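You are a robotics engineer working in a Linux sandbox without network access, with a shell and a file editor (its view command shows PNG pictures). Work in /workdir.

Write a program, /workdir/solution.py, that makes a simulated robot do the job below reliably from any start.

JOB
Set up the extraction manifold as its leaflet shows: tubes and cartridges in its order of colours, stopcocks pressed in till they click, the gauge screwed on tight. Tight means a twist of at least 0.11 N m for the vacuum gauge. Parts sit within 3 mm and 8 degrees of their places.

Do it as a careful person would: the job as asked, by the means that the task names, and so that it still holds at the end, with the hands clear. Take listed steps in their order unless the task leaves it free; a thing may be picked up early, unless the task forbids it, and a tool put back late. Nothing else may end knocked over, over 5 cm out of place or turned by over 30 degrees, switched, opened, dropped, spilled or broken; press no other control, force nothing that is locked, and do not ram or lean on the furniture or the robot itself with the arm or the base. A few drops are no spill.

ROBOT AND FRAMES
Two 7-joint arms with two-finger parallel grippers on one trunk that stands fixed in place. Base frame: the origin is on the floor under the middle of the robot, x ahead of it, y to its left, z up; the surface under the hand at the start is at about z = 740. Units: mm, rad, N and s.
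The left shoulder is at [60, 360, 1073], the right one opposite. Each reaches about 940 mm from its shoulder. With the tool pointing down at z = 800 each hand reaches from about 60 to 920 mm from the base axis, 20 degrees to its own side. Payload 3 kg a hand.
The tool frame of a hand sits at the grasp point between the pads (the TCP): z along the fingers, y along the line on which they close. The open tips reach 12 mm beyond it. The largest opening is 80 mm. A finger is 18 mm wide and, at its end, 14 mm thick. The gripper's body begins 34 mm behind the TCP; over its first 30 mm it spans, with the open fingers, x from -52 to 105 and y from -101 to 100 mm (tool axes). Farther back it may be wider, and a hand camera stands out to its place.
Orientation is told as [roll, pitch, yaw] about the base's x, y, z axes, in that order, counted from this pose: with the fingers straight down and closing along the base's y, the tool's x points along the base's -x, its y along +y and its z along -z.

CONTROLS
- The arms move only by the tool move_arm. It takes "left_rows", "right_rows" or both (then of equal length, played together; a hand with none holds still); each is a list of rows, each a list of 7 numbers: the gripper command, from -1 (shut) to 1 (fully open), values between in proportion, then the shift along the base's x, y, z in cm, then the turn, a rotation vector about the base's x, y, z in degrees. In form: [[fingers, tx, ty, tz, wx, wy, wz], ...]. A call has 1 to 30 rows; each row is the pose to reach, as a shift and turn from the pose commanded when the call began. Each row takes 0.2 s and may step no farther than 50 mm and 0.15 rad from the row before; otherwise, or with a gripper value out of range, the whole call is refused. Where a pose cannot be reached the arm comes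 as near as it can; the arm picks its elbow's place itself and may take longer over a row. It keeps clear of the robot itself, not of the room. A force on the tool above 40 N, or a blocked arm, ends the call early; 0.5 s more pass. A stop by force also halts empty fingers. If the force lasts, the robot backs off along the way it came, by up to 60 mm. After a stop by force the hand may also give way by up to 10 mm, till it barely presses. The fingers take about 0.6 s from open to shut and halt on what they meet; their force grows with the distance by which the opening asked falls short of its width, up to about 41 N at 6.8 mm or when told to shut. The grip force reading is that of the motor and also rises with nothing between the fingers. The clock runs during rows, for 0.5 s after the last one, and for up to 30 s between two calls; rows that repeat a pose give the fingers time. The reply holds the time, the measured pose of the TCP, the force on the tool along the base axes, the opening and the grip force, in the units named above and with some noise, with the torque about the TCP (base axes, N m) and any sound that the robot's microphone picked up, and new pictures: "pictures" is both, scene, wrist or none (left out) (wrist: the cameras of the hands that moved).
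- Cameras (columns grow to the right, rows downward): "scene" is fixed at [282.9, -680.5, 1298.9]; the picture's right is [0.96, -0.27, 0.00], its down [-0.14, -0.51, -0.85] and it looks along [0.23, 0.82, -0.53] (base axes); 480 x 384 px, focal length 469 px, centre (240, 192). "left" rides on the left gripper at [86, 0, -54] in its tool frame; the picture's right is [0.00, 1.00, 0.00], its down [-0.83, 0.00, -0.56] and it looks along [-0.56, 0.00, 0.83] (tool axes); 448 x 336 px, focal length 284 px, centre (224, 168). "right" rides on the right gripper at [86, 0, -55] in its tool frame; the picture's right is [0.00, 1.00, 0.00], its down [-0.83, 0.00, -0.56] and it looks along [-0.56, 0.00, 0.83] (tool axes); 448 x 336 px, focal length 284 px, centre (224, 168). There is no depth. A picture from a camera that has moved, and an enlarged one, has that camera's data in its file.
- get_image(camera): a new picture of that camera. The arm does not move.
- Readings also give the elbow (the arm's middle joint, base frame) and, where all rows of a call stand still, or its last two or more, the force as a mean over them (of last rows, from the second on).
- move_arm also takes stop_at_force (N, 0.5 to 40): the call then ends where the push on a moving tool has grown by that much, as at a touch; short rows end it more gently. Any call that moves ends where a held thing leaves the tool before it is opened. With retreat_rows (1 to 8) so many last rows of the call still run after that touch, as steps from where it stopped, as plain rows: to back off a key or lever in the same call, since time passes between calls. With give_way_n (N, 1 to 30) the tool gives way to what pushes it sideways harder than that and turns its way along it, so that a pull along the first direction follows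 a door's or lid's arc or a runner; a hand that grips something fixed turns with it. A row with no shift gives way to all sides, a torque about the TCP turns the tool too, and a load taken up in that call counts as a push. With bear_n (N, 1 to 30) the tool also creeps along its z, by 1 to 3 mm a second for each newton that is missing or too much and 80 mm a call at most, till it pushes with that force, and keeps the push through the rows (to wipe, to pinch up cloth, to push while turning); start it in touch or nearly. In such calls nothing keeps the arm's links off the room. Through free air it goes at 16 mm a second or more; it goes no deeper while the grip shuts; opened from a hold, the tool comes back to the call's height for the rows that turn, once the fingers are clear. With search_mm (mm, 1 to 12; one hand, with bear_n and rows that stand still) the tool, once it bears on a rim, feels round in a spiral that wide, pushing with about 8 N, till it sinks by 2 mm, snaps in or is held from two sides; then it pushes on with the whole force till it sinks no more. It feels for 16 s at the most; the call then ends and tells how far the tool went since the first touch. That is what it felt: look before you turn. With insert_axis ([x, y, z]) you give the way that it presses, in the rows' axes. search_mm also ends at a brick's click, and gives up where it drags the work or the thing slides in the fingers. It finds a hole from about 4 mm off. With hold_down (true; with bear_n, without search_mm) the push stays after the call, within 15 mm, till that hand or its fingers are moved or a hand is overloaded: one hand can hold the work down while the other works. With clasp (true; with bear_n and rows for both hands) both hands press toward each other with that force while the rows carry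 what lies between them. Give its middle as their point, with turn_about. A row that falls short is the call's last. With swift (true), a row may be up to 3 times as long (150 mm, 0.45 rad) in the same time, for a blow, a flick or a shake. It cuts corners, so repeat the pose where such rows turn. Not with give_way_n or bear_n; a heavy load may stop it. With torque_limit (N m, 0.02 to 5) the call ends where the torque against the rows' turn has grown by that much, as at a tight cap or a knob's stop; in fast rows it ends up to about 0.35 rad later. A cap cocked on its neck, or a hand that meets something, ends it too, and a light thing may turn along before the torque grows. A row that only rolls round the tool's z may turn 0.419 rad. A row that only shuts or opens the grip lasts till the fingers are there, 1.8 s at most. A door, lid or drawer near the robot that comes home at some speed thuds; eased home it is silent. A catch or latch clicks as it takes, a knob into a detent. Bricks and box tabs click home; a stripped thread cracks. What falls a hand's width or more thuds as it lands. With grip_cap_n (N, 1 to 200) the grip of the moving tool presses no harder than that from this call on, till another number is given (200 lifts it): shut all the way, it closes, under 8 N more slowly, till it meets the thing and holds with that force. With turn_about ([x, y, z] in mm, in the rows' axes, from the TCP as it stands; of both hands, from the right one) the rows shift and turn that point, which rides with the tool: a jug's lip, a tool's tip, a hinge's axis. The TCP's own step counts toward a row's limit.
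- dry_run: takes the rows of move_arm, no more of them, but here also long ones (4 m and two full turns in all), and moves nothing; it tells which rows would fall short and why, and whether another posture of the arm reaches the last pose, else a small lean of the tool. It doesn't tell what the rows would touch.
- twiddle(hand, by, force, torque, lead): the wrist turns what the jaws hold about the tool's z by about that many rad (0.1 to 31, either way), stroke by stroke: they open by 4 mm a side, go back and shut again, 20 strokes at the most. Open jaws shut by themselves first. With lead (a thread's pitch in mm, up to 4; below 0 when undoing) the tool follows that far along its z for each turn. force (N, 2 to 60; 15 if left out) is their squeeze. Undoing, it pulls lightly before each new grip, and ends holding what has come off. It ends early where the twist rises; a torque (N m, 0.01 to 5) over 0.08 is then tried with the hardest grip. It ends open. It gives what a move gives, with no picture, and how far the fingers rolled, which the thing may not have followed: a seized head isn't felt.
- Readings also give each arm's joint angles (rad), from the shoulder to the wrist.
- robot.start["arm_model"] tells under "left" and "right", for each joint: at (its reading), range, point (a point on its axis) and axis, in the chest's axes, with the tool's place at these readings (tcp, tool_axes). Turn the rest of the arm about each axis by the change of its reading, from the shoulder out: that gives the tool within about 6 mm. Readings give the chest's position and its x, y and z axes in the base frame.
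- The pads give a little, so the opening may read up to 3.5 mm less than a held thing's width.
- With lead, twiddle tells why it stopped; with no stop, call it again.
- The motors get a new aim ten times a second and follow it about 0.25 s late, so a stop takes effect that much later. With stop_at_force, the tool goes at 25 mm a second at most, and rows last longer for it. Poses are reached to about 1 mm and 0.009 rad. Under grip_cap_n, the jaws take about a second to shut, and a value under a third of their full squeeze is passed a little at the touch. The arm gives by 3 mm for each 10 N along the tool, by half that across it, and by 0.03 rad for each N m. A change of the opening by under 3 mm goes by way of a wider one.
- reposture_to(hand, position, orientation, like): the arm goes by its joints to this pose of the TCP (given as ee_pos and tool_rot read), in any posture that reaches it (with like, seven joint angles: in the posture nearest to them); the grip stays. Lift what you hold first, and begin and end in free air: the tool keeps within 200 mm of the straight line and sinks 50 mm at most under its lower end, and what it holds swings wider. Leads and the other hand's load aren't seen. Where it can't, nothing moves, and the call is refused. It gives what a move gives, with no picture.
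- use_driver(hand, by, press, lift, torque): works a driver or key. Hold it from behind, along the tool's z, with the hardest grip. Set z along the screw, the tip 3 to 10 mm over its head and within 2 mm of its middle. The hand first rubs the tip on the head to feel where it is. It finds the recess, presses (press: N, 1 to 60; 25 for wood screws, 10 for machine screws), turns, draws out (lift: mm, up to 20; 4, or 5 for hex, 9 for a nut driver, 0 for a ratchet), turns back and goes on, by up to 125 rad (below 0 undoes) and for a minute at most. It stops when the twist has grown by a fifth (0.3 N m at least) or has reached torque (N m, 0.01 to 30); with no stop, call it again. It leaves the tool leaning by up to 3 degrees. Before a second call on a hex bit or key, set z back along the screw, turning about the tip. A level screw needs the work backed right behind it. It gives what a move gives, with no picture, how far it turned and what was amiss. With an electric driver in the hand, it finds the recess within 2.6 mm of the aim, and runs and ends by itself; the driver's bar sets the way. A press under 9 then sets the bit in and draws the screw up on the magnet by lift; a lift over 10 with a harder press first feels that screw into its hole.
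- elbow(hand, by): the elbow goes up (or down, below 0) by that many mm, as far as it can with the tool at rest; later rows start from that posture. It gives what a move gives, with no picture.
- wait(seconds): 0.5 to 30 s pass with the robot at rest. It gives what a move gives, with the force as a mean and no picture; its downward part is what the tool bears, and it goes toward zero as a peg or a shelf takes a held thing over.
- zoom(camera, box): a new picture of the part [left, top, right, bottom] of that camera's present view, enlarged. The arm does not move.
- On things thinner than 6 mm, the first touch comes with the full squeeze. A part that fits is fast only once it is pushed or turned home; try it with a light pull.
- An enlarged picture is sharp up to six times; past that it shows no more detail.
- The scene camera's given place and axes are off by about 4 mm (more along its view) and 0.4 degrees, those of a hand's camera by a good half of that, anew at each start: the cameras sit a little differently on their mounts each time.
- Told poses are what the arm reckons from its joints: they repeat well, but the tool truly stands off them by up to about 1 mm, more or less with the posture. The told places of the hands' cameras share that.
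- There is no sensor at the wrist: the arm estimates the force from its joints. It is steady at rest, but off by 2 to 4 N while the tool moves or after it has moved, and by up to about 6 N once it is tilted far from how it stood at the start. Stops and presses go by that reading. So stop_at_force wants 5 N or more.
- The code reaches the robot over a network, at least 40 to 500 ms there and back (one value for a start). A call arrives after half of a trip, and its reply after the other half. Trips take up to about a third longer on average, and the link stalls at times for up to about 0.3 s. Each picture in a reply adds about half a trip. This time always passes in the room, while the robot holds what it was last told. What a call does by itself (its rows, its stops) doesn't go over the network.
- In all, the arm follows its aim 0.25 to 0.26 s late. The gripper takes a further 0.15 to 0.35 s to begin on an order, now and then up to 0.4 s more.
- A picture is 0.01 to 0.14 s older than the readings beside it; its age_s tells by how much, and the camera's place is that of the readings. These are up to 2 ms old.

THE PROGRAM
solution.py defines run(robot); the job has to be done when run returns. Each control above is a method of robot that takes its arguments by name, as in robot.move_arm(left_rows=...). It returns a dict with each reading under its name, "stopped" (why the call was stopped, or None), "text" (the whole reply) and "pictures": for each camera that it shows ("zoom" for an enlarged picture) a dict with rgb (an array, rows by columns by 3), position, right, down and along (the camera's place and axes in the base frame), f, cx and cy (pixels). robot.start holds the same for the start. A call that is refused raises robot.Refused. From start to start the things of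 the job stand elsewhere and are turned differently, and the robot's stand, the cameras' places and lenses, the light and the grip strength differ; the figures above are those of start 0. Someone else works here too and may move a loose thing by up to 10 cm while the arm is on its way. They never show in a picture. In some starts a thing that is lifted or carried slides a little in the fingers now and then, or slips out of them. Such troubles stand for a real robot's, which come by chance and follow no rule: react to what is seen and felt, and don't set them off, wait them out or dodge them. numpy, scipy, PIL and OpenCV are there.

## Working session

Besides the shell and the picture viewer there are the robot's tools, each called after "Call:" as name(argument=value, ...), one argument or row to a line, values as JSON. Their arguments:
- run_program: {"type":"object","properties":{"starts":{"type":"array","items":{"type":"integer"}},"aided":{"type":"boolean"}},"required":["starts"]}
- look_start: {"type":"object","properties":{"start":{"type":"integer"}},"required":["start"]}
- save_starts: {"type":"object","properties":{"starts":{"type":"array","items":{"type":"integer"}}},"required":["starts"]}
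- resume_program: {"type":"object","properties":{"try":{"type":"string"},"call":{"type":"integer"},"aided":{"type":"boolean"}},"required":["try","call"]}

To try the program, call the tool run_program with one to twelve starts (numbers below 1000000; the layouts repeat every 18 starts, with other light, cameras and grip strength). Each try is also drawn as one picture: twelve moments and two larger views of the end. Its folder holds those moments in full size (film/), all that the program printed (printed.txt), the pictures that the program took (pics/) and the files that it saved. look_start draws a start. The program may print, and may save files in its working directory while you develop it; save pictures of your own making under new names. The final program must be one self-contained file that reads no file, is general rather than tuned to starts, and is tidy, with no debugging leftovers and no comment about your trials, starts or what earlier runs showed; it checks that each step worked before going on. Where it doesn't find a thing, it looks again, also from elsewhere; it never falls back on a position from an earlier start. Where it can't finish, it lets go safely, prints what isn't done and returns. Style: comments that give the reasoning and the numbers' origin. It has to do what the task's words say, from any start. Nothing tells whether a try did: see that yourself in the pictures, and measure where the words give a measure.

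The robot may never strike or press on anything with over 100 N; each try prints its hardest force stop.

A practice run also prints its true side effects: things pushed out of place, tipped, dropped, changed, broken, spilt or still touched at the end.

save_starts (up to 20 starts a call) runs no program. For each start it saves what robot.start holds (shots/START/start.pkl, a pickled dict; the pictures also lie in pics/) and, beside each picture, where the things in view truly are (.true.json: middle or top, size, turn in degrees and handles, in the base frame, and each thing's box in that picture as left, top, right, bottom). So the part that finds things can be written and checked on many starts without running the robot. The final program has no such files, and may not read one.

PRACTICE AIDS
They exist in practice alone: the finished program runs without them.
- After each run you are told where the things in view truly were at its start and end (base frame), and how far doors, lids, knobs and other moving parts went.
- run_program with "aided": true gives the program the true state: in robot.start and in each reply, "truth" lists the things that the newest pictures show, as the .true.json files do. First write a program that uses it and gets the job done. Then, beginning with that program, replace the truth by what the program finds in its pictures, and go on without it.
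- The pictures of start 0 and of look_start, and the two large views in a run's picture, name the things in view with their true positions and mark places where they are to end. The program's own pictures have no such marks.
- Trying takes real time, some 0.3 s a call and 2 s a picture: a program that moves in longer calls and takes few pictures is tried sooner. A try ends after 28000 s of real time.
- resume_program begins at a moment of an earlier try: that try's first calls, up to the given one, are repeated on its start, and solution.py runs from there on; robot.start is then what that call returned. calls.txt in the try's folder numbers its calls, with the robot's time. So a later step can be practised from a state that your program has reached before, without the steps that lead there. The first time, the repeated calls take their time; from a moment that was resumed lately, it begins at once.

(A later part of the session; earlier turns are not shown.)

View /workdir/tmp/a1.png

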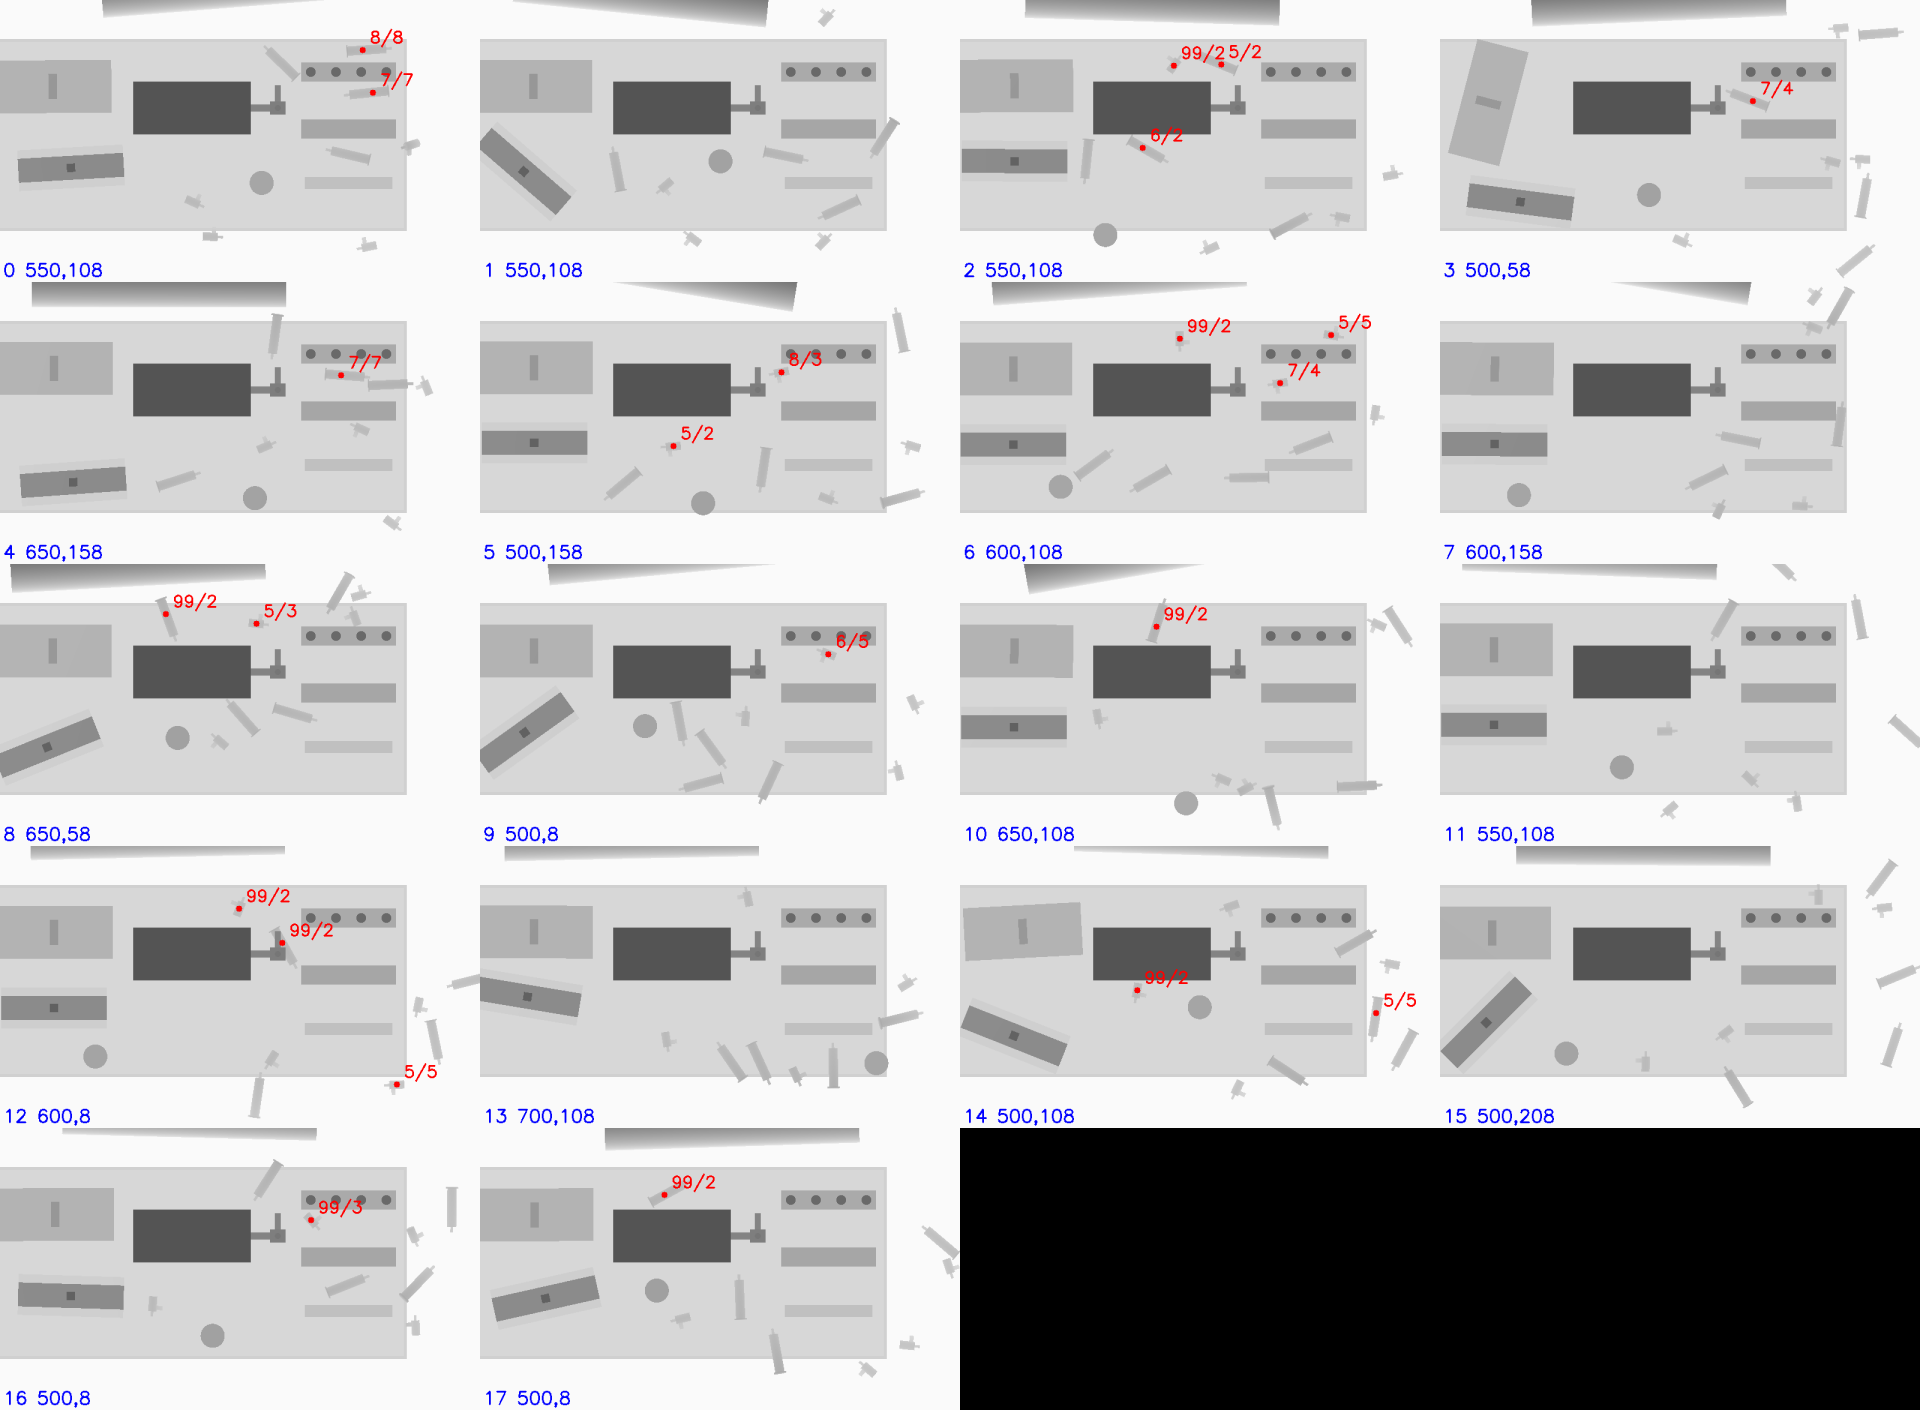

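```bash
cd /workdir && wc -l src/*.py && cat src/a_geometry.py src/b_fitting.py
```

```text
  167 src/a_geometry.py
  276 src/b_fitting.py
  184 src/c_things.py
  207 src/d_arm.py
  273 src/e_bench.py
   68 src/f_mover.py
  235 src/g_eyes.py
  225 src/h_hands.py
  310 src/i_job.py
 1945 total
import itertools
import re

import cv2
import numpy as np
from scipy.ndimage import maximum_filter1d
from scipy.spatial.transform import Rotation

# --------------------------------------------------------------------------------------------------
# Geometry. A pose is a 4 x 4 matrix; lengths are in mm, angles in degrees unless a name says rad.
# --------------------------------------------------------------------------------------------------

X, Y, Z = np.eye(3)
DOWN = np.diag([-1.0, 1.0, -1.0])       # the tool's axes when roll, pitch and yaw read zero


def unit(v):
    v = np.asarray(v, float)
    return v / np.maximum(np.linalg.norm(v, axis=-1, keepdims=True), 1e-12)


def about(axis, degrees):
    return Rotation.from_rotvec(unit(axis) * np.radians(degrees)).as_matrix()


def rotvec(R):
    return Rotation.from_matrix(R).as_rotvec()


def pose(p=(0, 0, 0), R=None):
    T = np.eye(4)
    T[:3, 3] = p
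    if R is not None:
        T[:3, :3] = R
    return T


def inverse(T):
    return pose(-T[:3, :3].T @ T[:3, 3], T[:3, :3].T)


def carry(T, points):
    return np.asarray(points, float) @ T[:3, :3].T + T[:3, 3]


def shifted(T, shift):
    return pose(T[:3, 3] + shift, T[:3, :3])


def axes(z, x):
    """Right-handed axes with this z, and with x as near to the given one as can be."""
    z = unit(z)
    y = unit(np.cross(z, x))
    return np.column_stack([np.cross(y, z), y, z])


def heading(v):
    return np.degrees(np.arctan2(v[1], v[0]))


def angle(a, b):
    return np.degrees(np.arccos(np.clip(unit(a) @ unit(b), -1, 1)))


def wrapped(degrees, period=360):
    return (degrees + period / 2) % period - period / 2


class Solid:
    """A box, or (if round) a cylinder along its own z."""

    def __init__(self, T, half, round_=False):
        self.T, self.half, self.round = T, np.asarray(half, float), round_

    def at(self, T):
        return Solid(T @ self.T, self.half, self.round)

    def distance(self, points):
        """Signed distance of the points from the surface."""
        q = np.abs((points - self.T[:3, 3]) @ self.T[:3, :3])
        if self.round:
            d = np.stack([np.hypot(q[..., 0], q[..., 1]) - self.half[0], q[..., 2] - self.half[2]], -1)
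        else:
            d = q - self.half
        return np.sqrt((np.maximum(d, 0) ** 2).sum(-1)) + np.minimum(d.max(-1), 0)

    def grown(self, margin):
        return Solid(self.T, np.maximum(self.half + margin, 0.01), self.round)

    def span(self, starts, ways):
        """At which multiples of their ways lines enter and leave the solid; a miss leaves first."""
        o, d = (starts - self.T[:3, 3]) @ self.T[:3, :3], ways @ self.T[:3, :3]
        d = np.where(np.abs(d) < 1e-6, 1e-6, d)
        a, b = (-self.half - o) / d, (self.half - o) / d
        enter, leave = np.minimum(a, b).max(-1), np.maximum(a, b).min(-1)
        if self.round:
            dd, od, oo = ((u[..., :2] * v[..., :2]).sum(-1) for u, v in ((d, d), (o, d), (o, o)))
            root = np.sqrt(np.maximum(od ** 2 - dd * (oo - self.half[0] ** 2), 0))
            enter, leave = np.maximum(enter, (-od - root) / dd), np.minimum(leave, (-od + root) / dd)
        return enter, leave

    def hides(self, eye, points):
        enter, leave = self.span(eye, points - eye)
        return (enter < leave) & (enter < 1) & (leave > 0)

    def skin(self, step):
        """Points on the surface, at most `step` apart."""
        ticks = [np.linspace(-h, h, int(np.ceil(2 * h / step)) + 1) for h in self.half]
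        if self.round:
            r = self.half[0]
            t = np.linspace(0, 2 * np.pi, max(8, int(np.ceil(2 * np.pi * r / step))), endpoint=False)
            points = [(r * np.cos(a), r * np.sin(a), z) for a in t for z in ticks[2]]
            points += [(0, 0, -self.half[2]), (0, 0, self.half[2])]
        else:
            points = np.array(list(itertools.product(*ticks)))
            points = points[(np.abs(points) > self.half - 1e-6).any(1)]
        return carry(self.T, points)


def box(x, y, z):
    """The box that spans these three ranges."""
    spans = np.array([x, y, z], float)
    return Solid(pose(spans.mean(1)), np.abs(spans[:, 1] - spans[:, 0]) / 2)


def rod(start, end, radius):
    start, end = np.asarray(start, float), np.asarray(end, float)
    way = unit(end - start)
    R = axes(way, X if abs(way[0]) < 0.9 else Y)
    return Solid(pose((start + end) / 2, R), (radius, radius, np.linalg.norm(end - start) / 2), True)


def riding(poses, points):
    """The same points carried by each of the poses: poses by points by 3."""
    return points @ poses[:, :3, :3].transpose(0, 2, 1) + poses[:, None, :3, 3]


class Relief:
    """How high the solids stand over each square mm of the table.

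    The hand comes down on things from straight above, so whatever is over the relief is also free
    all the way up.
    """
    CORNER, SIZE = np.array([0, -1000]), np.array([1200, 2000])

    def __init__(self, solids, floor):
        self.heights = np.full(self.SIZE, floor, np.float32)
        for solid in solids:
            corners = carry(solid.T, solid.half * list(itertools.product((-1, 1), repeat=3)))
            (x0, y0), (x1, y1) = self.cells(corners.min(0)), self.cells(corners.max(0)) + 1
            grid = np.moveaxis(np.mgrid[x0:x1, y0:y1, :1], 0, -1)[:, :, 0] + (*self.CORNER + 0.5, 0)
            enter, leave = solid.span(grid, Z)
            patch = self.heights[x0:x1, y0:y1]
            np.maximum(patch, np.where(enter < leave, leave, floor), out=patch)

    def cells(self, points):
        return np.clip((points[..., :2] - self.CORNER).astype(int), 0, self.SIZE - 1)

    def under(self, points):
        cells = self.cells(points)
        return self.heights[cells[..., 0], cells[..., 1]]

    def rise(self, poses, points):
        """How far each pose would have to rise for the points that ride on it to be clear."""
        poses = np.reshape(poses, (-1, 4, 4))
        lots = (riding(poses[k:k + 200], points) for k in range(0, len(poses), 200))
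        return np.concatenate([np.zeros(0)] + [(self.under(lot) - lot[..., 2]).max(1) for lot in lots])

# --------------------------------------------------------------------------------------------------
# Pictures, and fitting a shape's outline to them
# --------------------------------------------------------------------------------------------------

# What changes across an edge, as weights on (brightness, red against green, yellow against blue)
# for the inner side against the outer one. ANY takes a change of whatever kind.
BRIGHT, DARK, ANY = (1, 0, 0), (-1, 0, 0), (0, 0, 0)


def sample(image, pixels):
    """The image at these (column, row) places; pixel centres lie at halves."""
    if not pixels.size:
        return np.zeros(pixels.shape[:-1] + image.shape[2:], image.dtype)
    where = np.ascontiguousarray(np.clip(pixels, -9, 1e4).reshape(-1, pixels.shape[-2], 2) - 0.5, np.float32)
    values = cv2.remap(image, where, None, cv2.INTER_LINEAR, borderMode=cv2.BORDER_REPLICATE)
    return values.reshape(pixels.shape[:-1] + image.shape[2:])


def tones(rgb):
    """Brightness and two colour differences of white-balanced pixels (white is 1).

    The differences are divided by the brightness, so that shade does not change them; the 0.15
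    keeps the grain of dark pixels from counting as colour.
    """
    r, g, b = np.moveaxis(rgb, -1, 0)
    light = (r + g + b) / 3
    return np.stack([light, (r - g) / (light + 0.15), ((r + g) / 2 - b) / (light + 0.15)], -1)


def contrast(fall, change):
    """How strongly these falls of the tones show the expected change."""
    fall = fall * np.float32((1.0, 0.8, 0.8))           # the colour differences are the grainier
    return np.where(change.any(-1), (fall * np.float32(change)).sum(-1), np.sqrt((fall * fall).sum(-1)))


class View:
    """A picture with its camera's pose (axes: right, down, along), less what the fingers cover."""

    def __init__(self, picture, camera, white, covers=()):
        self.rgb, self.camera, self.eye = picture['rgb'], camera, camera[:3, 3]
        self.f, self.centre = picture['f'], np.array([picture['cx'], picture['cy']])
        self.tones = tones(cv2.GaussianBlur(self.rgb.astype(np.float32), (0, 0), 0.8) / np.float32(white))
        self.clear = np.zeros(self.rgb.shape[:2], np.uint8)
        self.clear[4:-4, 4:-4] = 1
        for solid in covers:
            corners = np.clip(self.pixels(solid.skin(1000)), -2e4, 2e4).astype(np.int32)
            cv2.fillConvexPoly(self.clear, cv2.convexHull(corners), 0)

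    def depth(self, points):
        return (points - self.eye) @ self.camera[:3, 2]

    def pixels(self, points):
        q = (np.asarray(points, float) - self.eye) @ self.camera[:3, :3]
        return self.centre + self.f * q[..., :2] / np.maximum(q[..., 2:], 1e-3)

    def point(self, pixels, height):
        """Where the pixels' lines of sight come down to that height."""
        sight = (np.asarray(pixels) - self.centre) / self.f @ self.camera[:3, :2].T + self.camera[:3, 2]
        return self.eye + sight * (height - self.eye[2]) / np.minimum(sight[..., 2:], -1e-3)

    def shows(self, points, screens=()):
        """Which points are in the picture, and hidden neither by the fingers nor by the screens."""
        points = np.asarray(points, float)
        seen = sample(self.clear, self.pixels(points)) > 0
        for solid in screens:
            if seen.any():
                seen[seen] = ~solid.hides(self.eye, points[seen])
        return seen

    def at(self, points):
        return sample(self.tones, self.pixels(points))

    def across(self, points, tangents, inward):
        """The directions in the picture along edges, and across them from the inside out."""
        start = self.pixels(points)
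        along = unit(self.pixels(points + 0.1 * tangents) - start)
        normal = along[:, ::-1] * (1, -1)
        side = (normal * (self.pixels(points + 0.1 * inward) - start)).sum(1, keepdims=True)
        return along, np.where(side > 0, -normal, normal)


class Shape:
    """A thing's solids, and those of its edges that show well in a picture."""

    def __init__(self):
        self.solids, self.marks, self.boxes, self.barrels = [], [], [], []

    def line(self, start, end, inward, change, face=(0, 0, 0), step=2.0):
        """A straight edge; if it lies on a face, that face's normal tells from where it is seen."""
        start, end = np.asarray(start, float), np.asarray(end, float)
        n = max(3, int(np.linalg.norm(end - start) / step))
        for t in (np.arange(n) + 0.5) / n:
            self.marks.append([start + t * (end - start), unit(end - start), inward, change, face])

    def polygon(self, corners, change, face=Z, step=2.0):
        """The sides of a convex patch on a face."""
        corners = np.asarray(corners, float)
        for start, end in zip(corners, np.roll(corners, -1, 0)):
            inward = unit(np.cross(face, end - start))
            self.line(start, end, inward * np.sign(inward @ (corners.mean(0) - start)), change, face, step)

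    def circle(self, centre, radius, change, count=24):
        """A circle on a face that looks along z."""
        for t in np.arange(count) * 2 * np.pi / count:
            out = np.array([np.cos(t), np.sin(t), 0])
            self.marks.append([centre + radius * out, np.cross(Z, out), -out, change, Z])

    def band(self, z, radius, inward, change, count=32):
        """The border of a band of colour round a barrel; `inward` is +1 if the band lies above it."""
        for t in np.arange(count) * 2 * np.pi / count:
            out = np.array([np.cos(t), np.sin(t), 0])
            self.marks.append([z * Z + radius * out, np.cross(Z, out), inward * Z, change, out])

    def block(self, solid, change, bevel=0.0, step=2.0):
        self.solids.append(solid)
        self.boxes.append((solid, change, bevel, step))

    def barrel(self, low, high, radius, change, ends=(True, True), step=1.5):
        """A cylinder along z; `ends` tells whether its low and its high rim belong to its outline."""
        self.solids.append(rod(low * Z, high * Z, radius))
        self.barrels.append((low, high, radius, change, ends, step))

    def outline(self, eye):
        """Points, tangents, inward directions and changes of the edges that are seen from the eye."""
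        parts = []

        def add(points, tangents, inward, change):
            parts.append(np.stack(np.broadcast_arrays(points, tangents, inward, np.array(change, float)), 1))

        if self.marks:
            marks = np.array(self.marks, float)
            facing = (unit(eye - marks[:, 0]) * marks[:, 4]).sum(1)
            parts.append(marks[(facing > 0.25) | ~marks[:, 4].any(1), :4])
        for solid, change, bevel, step in self.boxes:
            R, half, e = solid.T[:3, :3], solid.half, carry(inverse(solid.T), eye)
            for k, s, t in itertools.product(range(3), (-1, 1), (-1, 1)):
                i, j = (k + 1) % 3, (k + 2) % 3
                if (s * e[i] > half[i]) != (t * e[j] > half[j]):        # one face shows, one does not
                    along, corner = np.eye(3)[k], np.zeros(3)
                    corner[i], corner[j] = s * (half[i] - bevel), t * (half[j] - bevel)
                    out = unit(np.cross(along, e - corner))
                    out *= np.sign(out @ corner)
                    reach = half[k] - bevel - 0.5
                    ticks = np.linspace(-reach, reach, max(3, int(2 * reach / step)))[:, None]
                    add(carry(solid.T, corner + bevel * out + ticks * along), R @ along, -R @ out, change)
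        for low, high, radius, change, ends, step in self.barrels:
            off = np.hypot(eye[0], eye[1])
            if off > 1.2 * radius:
                ticks = np.linspace(low + 0.7, high - 0.7, max(3, int((high - low) / step)))[:, None]
                for side in (-1, 1):
                    t = np.arctan2(eye[1], eye[0]) + side * np.arccos(radius / off)
                    out = np.array([np.cos(t), np.sin(t), 0])
                    add(radius * out + ticks * Z, Z, -out, change)
            t = np.linspace(0, 2 * np.pi, max(12, int(2 * np.pi * radius / step * 1.3)), endpoint=False)
            out = np.column_stack([np.cos(t), np.sin(t), 0 * t])
            for z, sign, used in ((low, -1, ends[0]), (high, 1, ends[1])):
                rim = radius * out + z * Z
                sight = unit(eye - rim)
                wall = (sight * out).sum(1)
                keep = ((wall > 0) != (sign * sight[:, 2] > 0)) & (np.abs(wall) > 0.12) & used
                add(rim[keep], np.cross(Z, out[keep]), -out[keep] - sign * Z, change)
        edges = np.concatenate(parts)
        for solid in self.solids:
            edges = edges[~solid.grown(-0.35).hides(eye, edges[:, 0])]      # shrunk, to spare its own outline
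        return edges


class Trace:
    """The steps in a picture that lie across a shape's edges, within `reach` mm of each edge point."""

    def __init__(self, shape, T, view, reach, screens=()):
        edges = shape.outline(carry(inverse(T), view.eye))
        edges = edges[view.shows(carry(T, edges[:, 0]), screens)]
        self.view, self.local = view, edges[:, 0]
        if not len(edges):
            return
        points, R = carry(T, self.local), T[:3, :3]
        self.start, self.scale = view.pixels(points), view.depth(points) / view.f       # mm a pixel
        along, self.normal = view.across(points, edges[:, 1] @ R.T, edges[:, 2] @ R.T)
        half = int(np.clip(reach / np.median(self.scale), 3, 70)) + 2
        steps = np.arange(-half, half + 1.0)
        ray = self.start[:, None] + steps[:, None] * self.normal[:, None]
        profile = sum(sample(view.tones, ray + k * along[:, None]) for k in (-2, -1, 0, 1, 2)) / 5
        strength = contrast(profile[:, :-2] - profile[:, 2:], edges[:, None, 3])
        before, here, after = strength[:, :-2], strength[:, 1:-1], strength[:, 2:]
        bend = np.minimum(before - 2 * here + after, -1e-6)
        self.offset = (steps[2:-2] + np.clip((before - after) / (2 * bend), -0.5, 0.5)) * self.scale[:, None]
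        # A step of a twentieth of white counts half: grain stays well below it.
        self.weight = np.where((here >= before) & (here > after) & (here > 0),
                               here ** 2 / (here ** 2 + 0.05 ** 2), 0)

    def moved(self, points):
        """How far these places of the edge points lie from where they were traced, across the edge."""
        return ((self.view.pixels(points) - self.start) * self.normal).sum(-1) * self.scale

    def pull(self, moved, width):
        """For each point, how far off the likeliest step is, and how much it counts."""
        gap = self.offset - moved[:, None]
        width = np.maximum(width, 0.7 * self.scale)[:, None]
        w = self.weight * np.exp(-0.5 * (gap / width) ** 2)
        total = w.sum(1)
        return (w * gap).sum(1) / (total + 1e-9), total / (total + 0.3), w.max(1)


def nudged(T, step, pivot):
    """The pose shifted by step[:3] and turned about the pivot by the rotation vector step[3:] (deg)."""
    R = Rotation.from_rotvec(np.radians(step[3:])).as_matrix()
    return pose(pivot + R @ (T[:3, 3] - pivot) + step[:3], R @ T[:3, :3])


def fit(shape, guess, views, reach, spread, basis=np.eye(3), screens=(), pivot=(0, 0, 0), rounds=3):
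    """The pose near the guess at which the shape's edges lie on steps in the pictures.

    `spread` tells how far the guess may be off along and about the columns of `basis`, turning about
    the shape's point `pivot`. Each edge point is drawn to the steps near it, and "near" shrinks from
    `reach` to a fifth of a mm. Returns the pose and the share of edge points that found a step.
    """
    frame_ = np.kron(np.eye(2), basis) * np.asarray(spread, float)
    pivot = carry(guess, pivot)
    T, state, share = guess, np.zeros(6), 0.0
    for round_ in range(rounds):
        near = max(reach / 2.5 ** round_, 0.6)
        traces = [t for t in (Trace(shape, T, v, near, screens) for v in views) if len(t.local)]
        if sum(len(t.local) for t in traces) < 8:
            return T, 0.0
        for width in np.geomspace(near / 2, max(near / 8, 0.2), 7):
            probes = [nudged(guess, frame_ @ (state + 1e-3 * e), pivot) for e in np.eye(6)]
            normal, drive, found = np.eye(6), -state, []
            for trace in traces:
                moved = trace.moved(carry(T, trace.local))
                slope = np.array([trace.moved(carry(P, trace.local)) - moved for P in probes]).T / 1e-3
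                gap, weight, best = trace.pull(moved, width)
                # Neighbouring points share their errors, so each counts as if it were 0.5 mm off.
                weight = weight / (0.5 ** 2 + trace.scale ** 2)
                normal, drive = normal + (slope.T * weight) @ slope, drive + slope.T @ (weight * gap)
                found.append(best)
            state = state + np.linalg.solve(normal, drive)
            T = nudged(guess, frame_ @ state, pivot)
        share = float(np.concatenate(found).mean())
    return T, share


def search(shape, guesses, views, span, step):
    """Each guess, shifted to its best place on a level grid, as (score, pose) and the best first.

    The score, up to 1, tells how many of the shape's edge points have the right change of tone
    between one step inside and one step outside of them.
    """
    ticks = [np.arange(-(s // step), s // step + 1) * step for s in np.broadcast_to(span, 2)]
    shifts = np.stack(np.meshgrid(*ticks, [0]), -1).reshape(-1, 3)

    def scores(T, places, most):
        total, seen = np.zeros(len(places)), np.full(len(places), 1e-9)
        for view in views:
            edges = shape.outline(carry(inverse(T), view.eye))
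            if not len(edges):
                continue
            edges = edges[np.linspace(0, len(edges) - 1, most).astype(int)]
            points = carry(T, edges[:, 0])
            normal = view.across(points, edges[:, 1] @ T[:3, :3].T, edges[:, 2] @ T[:3, :3].T)[1]
            normal *= np.maximum(0.8 * step * view.f / view.depth(points), 1.2)[:, None]
            pixels = view.pixels(places[:, None] + points)
            fall = contrast(sample(view.tones, pixels - normal) - sample(view.tones, pixels + normal), edges[:, 3])
            clear = sample(view.clear, pixels)
            total += (clear * fall / (np.abs(fall) + 0.1)).mean(1)
            seen += clear.mean(1)
        return total / np.maximum(seen, 0.8)

    found = []
    for T in guesses:
        # A first pass with few edge points leaves only the promising places for the full count.
        places = shifts[np.argsort(-scores(T, shifts, 40))[:150]] if len(shifts) > 300 else shifts
        score = scores(T, places, 160)
        found.append((score.max(), shifted(T, places[score.argmax()])))
    return sorted(found, key=lambda hit: -hit[0])
```

```bash
cd /workdir && cat src/c_things.py src/d_arm.py
```

```text
# --------------------------------------------------------------------------------------------------
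# The kit's parts, as measured in enlarged pictures. Each stands upright on its own origin; the long
# ones lie along y, with the tank's front toward -x and its valve toward -y.
# --------------------------------------------------------------------------------------------------

TABLE = 740.0                           # as told
TRAY_DEPTH, RIM_HEIGHT = 6.0, 3.0       # the tray's floor over the table, and its rim over the floor
TANK_TOP = 133.0
PLUG, LID_TOP = 7.0, 19.3               # how deep the lid goes into the tank, and where its ports begin
PLACES = (69.0, 29.0, -29.0, -69.0)     # y of the carrier's holes and the lid's ports, left to right
# The floors of the holes on the tray: in the rack that holds the tubes, and in the empty block before it.
RACK_PLACES = np.array([(60.0, y - 261, 0) for y in (63, 21, -21, -63)])
BLOCK_PLACES = RACK_PLACES + (-95, 0, 0)
COLOURS = {'red': (0, 1, 0), 'yellow': (0, 0, 1), 'green': (0, -1, 0), 'blue': (0, 0, -1)}     # as changes


def rectangle(x, y, z):
    return [(x[0], y[0], z), (x[1], y[0], z), (x[1], y[1], z), (x[0], y[1], z)]


def make_tray():
    """The tray with its three racks; the origin is on its floor where the tank stands."""
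    shape = Shape()
    x, y = (-205, 115), (-358, 342)
    shape.polygon(rectangle(x, y, RIM_HEIGHT / 2), DARK, step=12)
    shape.solids.append(box(x, y, (-TRAY_DEPTH, 0)))
    for k, inward in ((0, 5), (1, -5)):
        shape.solids.append(box((x[k], x[k] + inward), y, (0, RIM_HEIGHT)))
        shape.solids.append(box(x, (y[k], y[k] + inward), (0, RIM_HEIGHT)))
    for middle, half_x, half_y, top in ((60, 16, 79, 26), (-35, 16, 79, 30), (-125, 10, 73, 11)):
        shape.block(box((middle - half_x, middle + half_x), (-261 - half_y, -261 + half_y), (0, top)), BRIGHT, 1, 6)
    for x, y, _ in BLOCK_PLACES:
        shape.circle(np.array([x, y, 30]), 8.7, DARK, 10)
    return shape


def make_tank():
    shape = Shape()
    glass = (0.3, -1, 0)                # a little lighter and greener than what lies behind it
    shape.boxes.append((box((-44, 44), (-98, 98), (2.5, TANK_TOP)), glass, 1.5, 3))
    for x, y in itertools.product((-30, 30), (-80, 80)):
        shape.circle(np.array([x, y, 2.5]), 8, DARK, 16)
    shape.block(box((-11, 11), (-156, -130), (48, 71.5)), COLOURS['yellow'], 1.5)
    return shape


# Glass hides nothing, so the tank's bulk is kept apart from its shape: body, valve, pipe and spout.
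TANK_BULK = [box((-44, 44), (-98, 98), (0, TANK_TOP)), box((-11, 11), (-156, -130), (48, 71.5)),
             rod((0, -143, 70), (0, -143, 82), 5), rod((0, -130, 60), (0, -98, 60), 6),
             rod((0, -143, 60), (38, -143, 60), 5)]


# The finished manifold adds the lid, and over it the row of stopcocks and cartridges.
MANIFOLD_BULK = [*TANK_BULK, box((-44, 44), (-98, 98), (0, 146)), box((-17, 11), (-80, 80), (0, 238))]


def make_lid():
    shape = Shape()
    shape.block(box((-44, 44), (-98, 98), (PLUG, LID_TOP)), BRIGHT, 1, 4)
    shape.solids += [box((-37, 37), (-91, 91), (0, PLUG)), box((-21, 21), (-7, 7), (LID_TOP, 43))]
    for y in PLACES:
        shape.circle(np.array([0, y, LID_TOP - 0.7]), 2.6, DARK, 10)
    return shape


def make_carrier():
    shape = Shape()
    shape.block(box((-20, 20), (-88, 88), (50, 56)), BRIGHT, 1, 4)
    shape.block(box((-34, 34), (-88, 88), (0, 3.4)), BRIGHT, 0.5, 4)
    shape.solids += [box((-7, 7), (-7, 7), (3.4, 112))]
    for y in PLACES:
        shape.circle(np.array([0, y, 56]), 8.9, DARK, 20)
    return shape


def make_gauge():
    shape = Shape()
    shape.solids += [rod(11 * Z, 32 * Z, 20), rod(0 * Z, 11 * Z, 9)]
    shape.circle(32 * Z, 17.5, BRIGHT, 48)
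    return shape


def make_tube(colour):
    shape = Shape()
    shape.barrel(54, 97.9, 8.1, COLOURS[colour], (True, False))
    shape.band(97.9, 8.1, -1, COLOURS[colour], 48)
    shape.barrel(97.9, 100, 8, ANY, (False, True), 1)
    shape.barrel(0.7, 54, 8, ANY, (True, False), 3)         # clear glass, which shows faintly
    return shape


def make_stopcock():
    """The origin is at the shoulder over the tip, and the handle points along x."""
    shape = Shape()
    shape.barrel(0, 25, 7, COLOURS['yellow'], step=1)
    shape.barrel(-8.8, 0, 2.2, COLOURS['yellow'], (True, False), 1)
    shape.block(box((5, 16.8), (-2.3, 2.3), (3.1, 9.9)), (-0.3, -1, -0.3), 0.5, 0.6)
    return shape


def make_cartridge(colour):
    """The origin is at the shoulder over the tip."""
    shape = Shape()
    shape.barrel(18, 60, 7.8, COLOURS[colour], (False, False))
    shape.band(18, 7.8, 1, COLOURS[colour])
    shape.band(60, 7.8, -1, COLOURS[colour])
    shape.barrel(0, 18, 7.75, ANY, (True, False), 1.2)
    shape.barrel(64, 66, 10.5, ANY)
    shape.barrel(-9.8, 0, 2.2, ANY, (True, False), 0.8)
    shape.solids.append(rod(60 * Z, 64 * Z, 7.75))
    return shape


def on_board(u, v):
    """A point of the leaflet, u to the right of its middle and v up its 30 degree slope."""
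    u, v = np.broadcast_arrays(u, v)
    return np.stack([0.5 * v, -u, 3 + 0.866 * v], -1)


# Where the leaflet's third picture draws the tubes, from the left to the valve, and a bare patch of its paper.
DRAWN_TUBES = [on_board(u + np.tile((-1, 0, 1), 3), v + np.repeat((-3, 0, 3), 3))
               for u, v in ((23.5, 240), (35, 238), (52, 234), (63.5, 231))]
BARE_PAPER = on_board(np.linspace(10, 80, 8), 184)


def make_leaflet():
    """The origin is on the table under the middle of the board's foot. It is known by its dark prints."""
    shape, face = Shape(), np.array([-0.866, 0, 0.5])
    tank = np.array([(-192, 200), (-192, 236), (-180, 248), (-125, 235), (-125, 199), (-137, 187.5)])
    for corners in (tank, tank + (100.5, 0), tank + (201, 0), [(-195, 277), (124, 277), (124, 296), (-195, 296)],
                    [(8, 15), (147, 15), (147, 77), (8, 77)],
                    [(-138, 27), (-138, 58), (-128, 66), (-78, 57), (-78, 27), (-88, 17)]):
        shape.polygon(on_board(*np.transpose(corners)), DARK, face, 8)
    shape.solids.append(Solid(pose(on_board(0, 151) - 4 * face, axes(on_board(0, 1) - 3 * Z, face)), (3, 212, 153)))
    shape.solids.append(box((20, 160), (-150, 150), (0, 30)))       # its foot plate
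    return shape


TRAY, TANK, LID, CARRIER, GAUGE, STOPCOCK, LEAFLET = (
    make_tray(), make_tank(), make_lid(), make_carrier(), make_gauge(), make_stopcock(), make_leaflet())
TUBES = {colour: make_tube(colour) for colour in COLOURS}
CARTRIDGES = {colour: make_cartridge(colour) for colour in COLOURS}


# How each colour leans on the two colour differences of `tones`.
HUES = {'red': unit((1, 0.5)), 'yellow': unit((0.3, 1)), 'green': unit((-1, 0.15)), 'blue': unit((-0.3, -1)),
        'teal': unit((-1, -0.55))}


def hue(tone, name):
    """How strongly these tones have that colour; nothing if they are over 25 degrees off it."""
    along = tone[..., 1:] @ HUES[name]
    return np.where(along > 0.9 * np.linalg.norm(tone[..., 1:], axis=-1), along, 0)


def colour_order(patches):
    """The colours that four patches of tones show, or None unless each of the four is there once.

    Labels measure 0.3 to 0.9 and greys under 0.1.
    """
    amounts = np.array([[hue(patch, name).mean() for name in COLOURS] for patch in patches])
    names = [list(COLOURS)[k] for k in amounts.argmax(1)]
    return names if len(set(names)) == 4 and amounts.max(1).min() > 0.1 else None


def spots(view, kind, height, screens):
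    """Places at about this height that have the colour of a cartridge's label or of a stopcock."""
    tone = view.tones.copy()
    scale = np.linalg.norm(view.point(view.centre, height) - view.eye) / view.f         # mm a pixel
    if kind == 'stopcock':
        # Its teal handle is small and its beige body pale, so both are taken against their surroundings.
        small = cv2.resize(np.clip(128 + 255 * tone, 0, 255).astype(np.uint8), None, fx=scale / 4, fy=scale / 4)
        tone -= (cv2.resize(cv2.medianBlur(small, 17), tone.shape[1::-1]) - np.float32(128)) / 255
        beige = hue(tone, 'yellow')
        amount, least = 2 * hue(tone, 'teal') + np.where(beige < 0.3, beige, 0), 0.06
    else:
        amount, least = hue(tone, kind), 0.2
    amount = cv2.GaussianBlur((amount * view.clear).astype(np.float32), (0, 0), 5 / scale)
    peaks = (amount > least) & (amount >= cv2.dilate(amount, np.ones((int(22 / scale) | 1,) * 2)))
    pixels = np.argwhere(peaks)[np.argsort(-amount[peaks]), ::-1] + 0.5
    points = view.point(pixels, height)
    return points[view.shows(points, screens)]


# --------------------------------------------------------------------------------------------------
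# An arm: its hand's bulk, its reach, its moves and its camera
# --------------------------------------------------------------------------------------------------

# The hand camera in the tool frame, as told; its axes are right, down and along.
MOUNT = pose((86, 0, -54.5), axes((-0.5625, 0, 0.8268), Y))
POSTURE = np.array([0.3, 0.0, 0.0, 2.0, 0.0, 1.2, 0.0])        # elbow up, all joints far from their ends


def fingers(gap):
    """Pad, slanted shank and root of both fingers, in the tool frame."""
    solids = []
    for side in (-1, 1):
        for x, inner, outer, z in ((9, 0, 15, (-5.5, 12.2)), (10, 7, 21, (-15, -5.5)), (10.5, 10, 26.5, (-34, -15))):
            solids.append(box((-x, x), (side * (gap / 2 + inner), side * (gap / 2 + outer)), z))
    return solids


def finger_skin(gap):
    """Points on both fingers. The shank slants out from 16 to 26.5 mm and is set back behind the pad."""
    points = []
    for z in (12.2, 9, 6, 3, 0, -3, -5.5, -6, -9, -12, -15, -19, -23, -28, -34):
        half, inner, outer = (9, 0, 15) if z >= -5.5 else (10.5, 7, np.interp(-z, (5.5, 23), (16, 26.5)))
        grid = np.stack(np.meshgrid(np.linspace(-half, half, 7), np.linspace(inner, outer, 6) + gap / 2, z), -1)
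        points += [grid.reshape(-1, 3)] if z > 12 else [grid[[0, -1]].reshape(-1, 3), grid[:, [0, -1]].reshape(-1, 3)]
    points = np.concatenate(points)
    return np.concatenate([points, points * (1, -1, 1)])


def finger_edges(gap):
    """Those edges of the dark finger ends that the hand's own camera sees."""
    shape = Shape()
    for side in (-1, 1):
        y = side * (gap / 2 + np.array([2.0, 2.5, 7.5, 8.4, 9.0, 9.72]))
        shape.line((8.75, y[5], -5), (8.75, y[5], 7), -side * Y, DARK, step=0.6)
        shape.line((7.3, y[1], 11.09), (7.3, y[4], 11.09), -Z, DARK, step=0.5)
        shape.line((-8.75, y[0], -5.4), (-8.75, y[2], -5.4), Z, DARK, step=0.5)
        shape.line((-7.5, y[3], -5.4), (7.5, y[3], -5.4), -side * Y, DARK, step=1)
    return shape


# The rest of the hand, measured in pictures that one hand took of the other: its body, the box at its
# side, the camera and its stalk, then the flange, the guiding grip and the wrist.
HAND = np.concatenate([solid.skin(step) for solid, step in (
    (box((-19, 19), (-102, 102), (-60, -34)), 9), (box((-32, 32), (-104, 104), (-112, -60)), 13),
    (box((-53, -30), (-18, 18), (-82, -44)), 9), (Solid(pose((95.5, 0, -66.5), MOUNT[:3, :3]), (12.5, 14, 12.5)), 9),
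    (rod((30, 0, -95), (85, 0, -72), 8), 10), (rod((0, 0, -110), (0, 0, -170), 46), 18),
    (rod((0, 0, -135), (-66, 66, -135), 26), 18), (rod((0, 0, -170), (0, 0, -280), 62), 22))])


class Trouble(Exception):
    """A step did not go as planned."""


class Arm:
    def __init__(self, robot, name):
        self.robot, self.name, self.side = robot, name, 1 if name == 'left' else -1
        model = robot.start['arm_model'][name]
        chest = pose(robot.start['chest position'], np.transpose(robot.start['chest axes']))
        self.model_joints, self.limits = np.array(model['at']), np.array(model['range'])
        self.pivots, self.hinges = carry(chest, model['point']), np.array(model['axis']) @ chest[:3, :3].T
        self.model_tool = chest @ pose(model['tcp'], np.transpose(model['tool_axes']))
        self.length = self.stretch(POSTURE + np.outer(np.linspace(-2, 0, 41), np.eye(7)[3])).max()
        self.mount, self.white = MOUNT, np.full(3, 210.0)
        self.lens = robot.start['pictures'][name]
        self.opening = 80.0
        self.load, self.grip = None, None       # what the hand holds, and that thing's pose in the tool frame
        self.source = None                      # the tool's pose when it took that thing
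        self.clicks = 0                         # stopcocks heard to snap in, less those heard to pop loose
        self.note(robot.start)

    def note(self, reply):
        """Takes in the robot's reply."""
        self.reply = reply
        turn = Rotation.from_euler('xyz', reply[self.name + '_tool_rot']).as_matrix()
        self.tool = pose(reply[self.name + '_ee_pos'], turn @ DOWN)
        self.joints = np.array(reply[self.name + '_joint angles'])
        self.gap = reply[self.name + '_finger_gap']
        self.listen(reply)
        if self.load:
            self.load.T = self.tool @ self.grip
            if self.gap < 3 or 'left the tool' in (reply['stopped'] or ''):         # the thinnest hold reads 6
                thing, self.load = self.load, None
                thing.lose()
                raise Trouble(f'the {thing.name} slipped out of the fingers')

    def listen(self, reply):
        sounds = re.findall(r'\w+', ' '.join(re.findall(r'^heard.*', reply['text'], re.MULTILINE)))
        self.clicks += sounds.count('snap') - sounds.count('pop')
        return reply

    def kinematics(self, joints):
        """Tool poses, Jacobians and the joints' places for rows of joint angles."""
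        T = np.tile(np.eye(4), (len(joints), 1, 1))
        hinges, pivots = [], []
        for k in range(7):
            hinges.append(T[:, :3, :3] @ self.hinges[k])
            pivots.append(T[:, :3, :3] @ self.pivots[k] + T[:, :3, 3])
            step = np.tile(np.eye(4), (len(joints), 1, 1))
            step[:, :3, :3] = Rotation.from_rotvec(
                np.outer(joints[:, k] - self.model_joints[k], self.hinges[k])).as_matrix()
            step[:, :3, 3] = self.pivots[k] - step[:, :3, :3] @ self.pivots[k]
            T = T @ step
        T = T @ self.model_tool
        hinges, pivots = np.stack(hinges, 2), np.stack(pivots, 2)
        return T, np.concatenate([np.cross(hinges, T[:, :3, 3:] - pivots, axis=1), 300 * hinges], 1), pivots

    def stretch(self, joints):
        """How far the wrist is from the shoulder."""
        pivots = self.kinematics(joints)[2]
        return np.linalg.norm(pivots[:, :, 5] - pivots[:, :, 1], axis=1)

    def solve(self, goals, seed=POSTURE):
        """Joint angles for these tool poses, and how far each set stays from the joints' ends (rad).

        Damped least squares, with a radian counted as 300 mm. The last joint turns freely and is
        brought into its range at the end. The stretched arm is an end too, 150 mm short of it
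        counting as a radian. Where a pose is out of reach the margin is negative.
        """
        goals = np.asarray(goals)
        joints = np.broadcast_to(seed, (len(goals), 7)).copy()
        low, high = self.limits[:6].T
        for k in range(40):
            T, J, _ = self.kinematics(joints)
            turn = Rotation.from_matrix(goals[:, :3, :3] @ T[:, :3, :3].transpose(0, 2, 1)).as_rotvec()
            miss = np.concatenate([goals[:, :3, 3] - T[:, :3, 3], 300 * turn], 1)
            ease = np.zeros_like(joints)
            if k < 30:
                ease[:, :6] = (np.maximum(low + 0.5 - joints[:, :6], 0) - np.maximum(joints[:, :6] - high + 0.5, 0)) / 2
                ease[:, 2] -= 0.1 * joints[:, 2]
            rest = miss - np.einsum('nij,nj->ni', J, ease)
            push = np.linalg.solve(J @ J.transpose(0, 2, 1) + 20.0 ** 2 * np.eye(6), rest[..., None])
            step = ease + (J.transpose(0, 2, 1) @ push)[..., 0]
            joints += step / np.maximum(np.abs(step[:, :6]).max(1, keepdims=True) / 0.3, 1)
            joints[:, :6] = np.clip(joints[:, :6], low, high)
        middle = self.limits[6].mean()
        joints[:, 6] = middle + wrapped(joints[:, 6] - middle, 2 * np.pi)
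        margin = np.minimum(joints - self.limits[:, 0], self.limits[:, 1] - joints).min(1)
        margin = np.minimum(margin, (self.length - self.stretch(joints)) / 150)
        return joints, np.where(np.linalg.norm(miss, axis=1) < 1, margin, -1.0)

    def forearm(self, joints):
        """Points along the underside of the forearm, which is 65 mm in radius, for rows of joint angles."""
        pivots = self.kinematics(joints)[2]
        shares = np.linspace(0, 1, 8)[:, None, None]
        middle = pivots[:, None, None, :, 5] * (1 - shares) + pivots[:, None, None, :, 3] * shares
        return (middle + 65 * unit([-Z, X - Z, -X - Z, Y - Z, -Y - Z, X, Y, -X, -Y])).reshape(len(joints), -1, 3)

    def rows(self, poses):
        """Rows to these poses, counted from where the tool stands."""
        return [[self.opening / 40 - 1, *(T[:3, 3] - self.tool[:3, 3]) / 10,
                 *np.degrees(rotvec(T[:3, :3] @ self.tool[:3, :3].T))] for T in poses]

    def move(self, *goals, step=45.0, opening=None, hold=0, **options):
        """Straight moves through the goals. Returns why the arm was stopped, or None."""
        if opening is not None:
            self.opening = float(min(opening, 80))
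        poses, last = [], self.tool
        for goal in goals:
            shift, turn = goal[:3, 3] - last[:3, 3], rotvec(goal[:3, :3] @ last[:3, :3].T)
            count = int(max(np.linalg.norm(shift) / step, np.linalg.norm(turn) / 0.135)) + 1
            poses += [nudged(last, np.r_[shift, np.degrees(turn)] * k / count, last[:3, 3])
                      for k in range(1, count + 1)]
            last = goal
        poses += [last] * hold
        # 23 rows turn by less than half a turn, which keeps the rotation vectors unambiguous.
        for k in range(0, len(poses), 23):
            self.note(self.robot.move_arm(**{self.name + '_rows': self.rows(poses[k:k + 23])}, **options))
            if self.reply['stopped']:
                return self.reply['stopped']
        return None

    def swing(self, goal, joints):
        """Goes by the joints, in free air."""
        turn = Rotation.from_matrix(goal[:3, :3] @ DOWN).as_euler('xyz')
        self.note(self.robot.reposture_to(hand=self.name, position=goal[:3, 3].tolist(), orientation=turn.tolist(),
                                          like=joints.tolist()))

    def off(self, goal):
        """How far the tool is from a pose, in mm; a degree counts as 2 mm."""
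        turn = np.degrees(np.linalg.norm(rotvec(goal[:3, :3] @ self.tool[:3, :3].T)))
        return max(np.linalg.norm(goal[:3, 3] - self.tool[:3, 3]), 2 * turn)

    def calibrate(self, pictures):
        """Finds how the camera truly sits on its mount from where it shows the open fingers."""
        views = [View(picture, MOUNT, np.full(3, np.percentile(picture['rgb'], 95))) for picture in pictures]
        T, _ = fit(finger_edges(self.gap), pose(), views, 7, (3, 3, 3, 0.25, 0.25, 0.25), pivot=MOUNT[:3, 3], rounds=4)
        self.mount = inverse(T) @ MOUNT

    def view(self, picture):
        return View(picture, self.tool @ self.mount, self.white, [s.at(self.tool) for s in fingers(self.gap)])

    def picture(self):
        return self.listen(self.robot.get_image(camera=self.name))['pictures'][self.name]

    def look(self, points=None):
        """A picture from this hand, enlarged to the points if there are any."""
        if points is None:
            return self.view(self.picture())
        size = np.array(self.lens['rgb'].shape[1::-1], float)
        pixels = self.view(self.lens).pixels(points)
        half = size / 2 * np.clip((np.ptp(pixels, axis=0) / size).max(), 1 / 6, 1)      # sharp up to six times
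        middle = np.clip((pixels.max(0) + pixels.min(0)) / 2, half, size - half)
        zoom = self.robot.zoom(camera=self.name, box=np.r_[middle - half, middle + half].tolist())
        return self.view(self.listen(zoom)['pictures']['zoom'])
```

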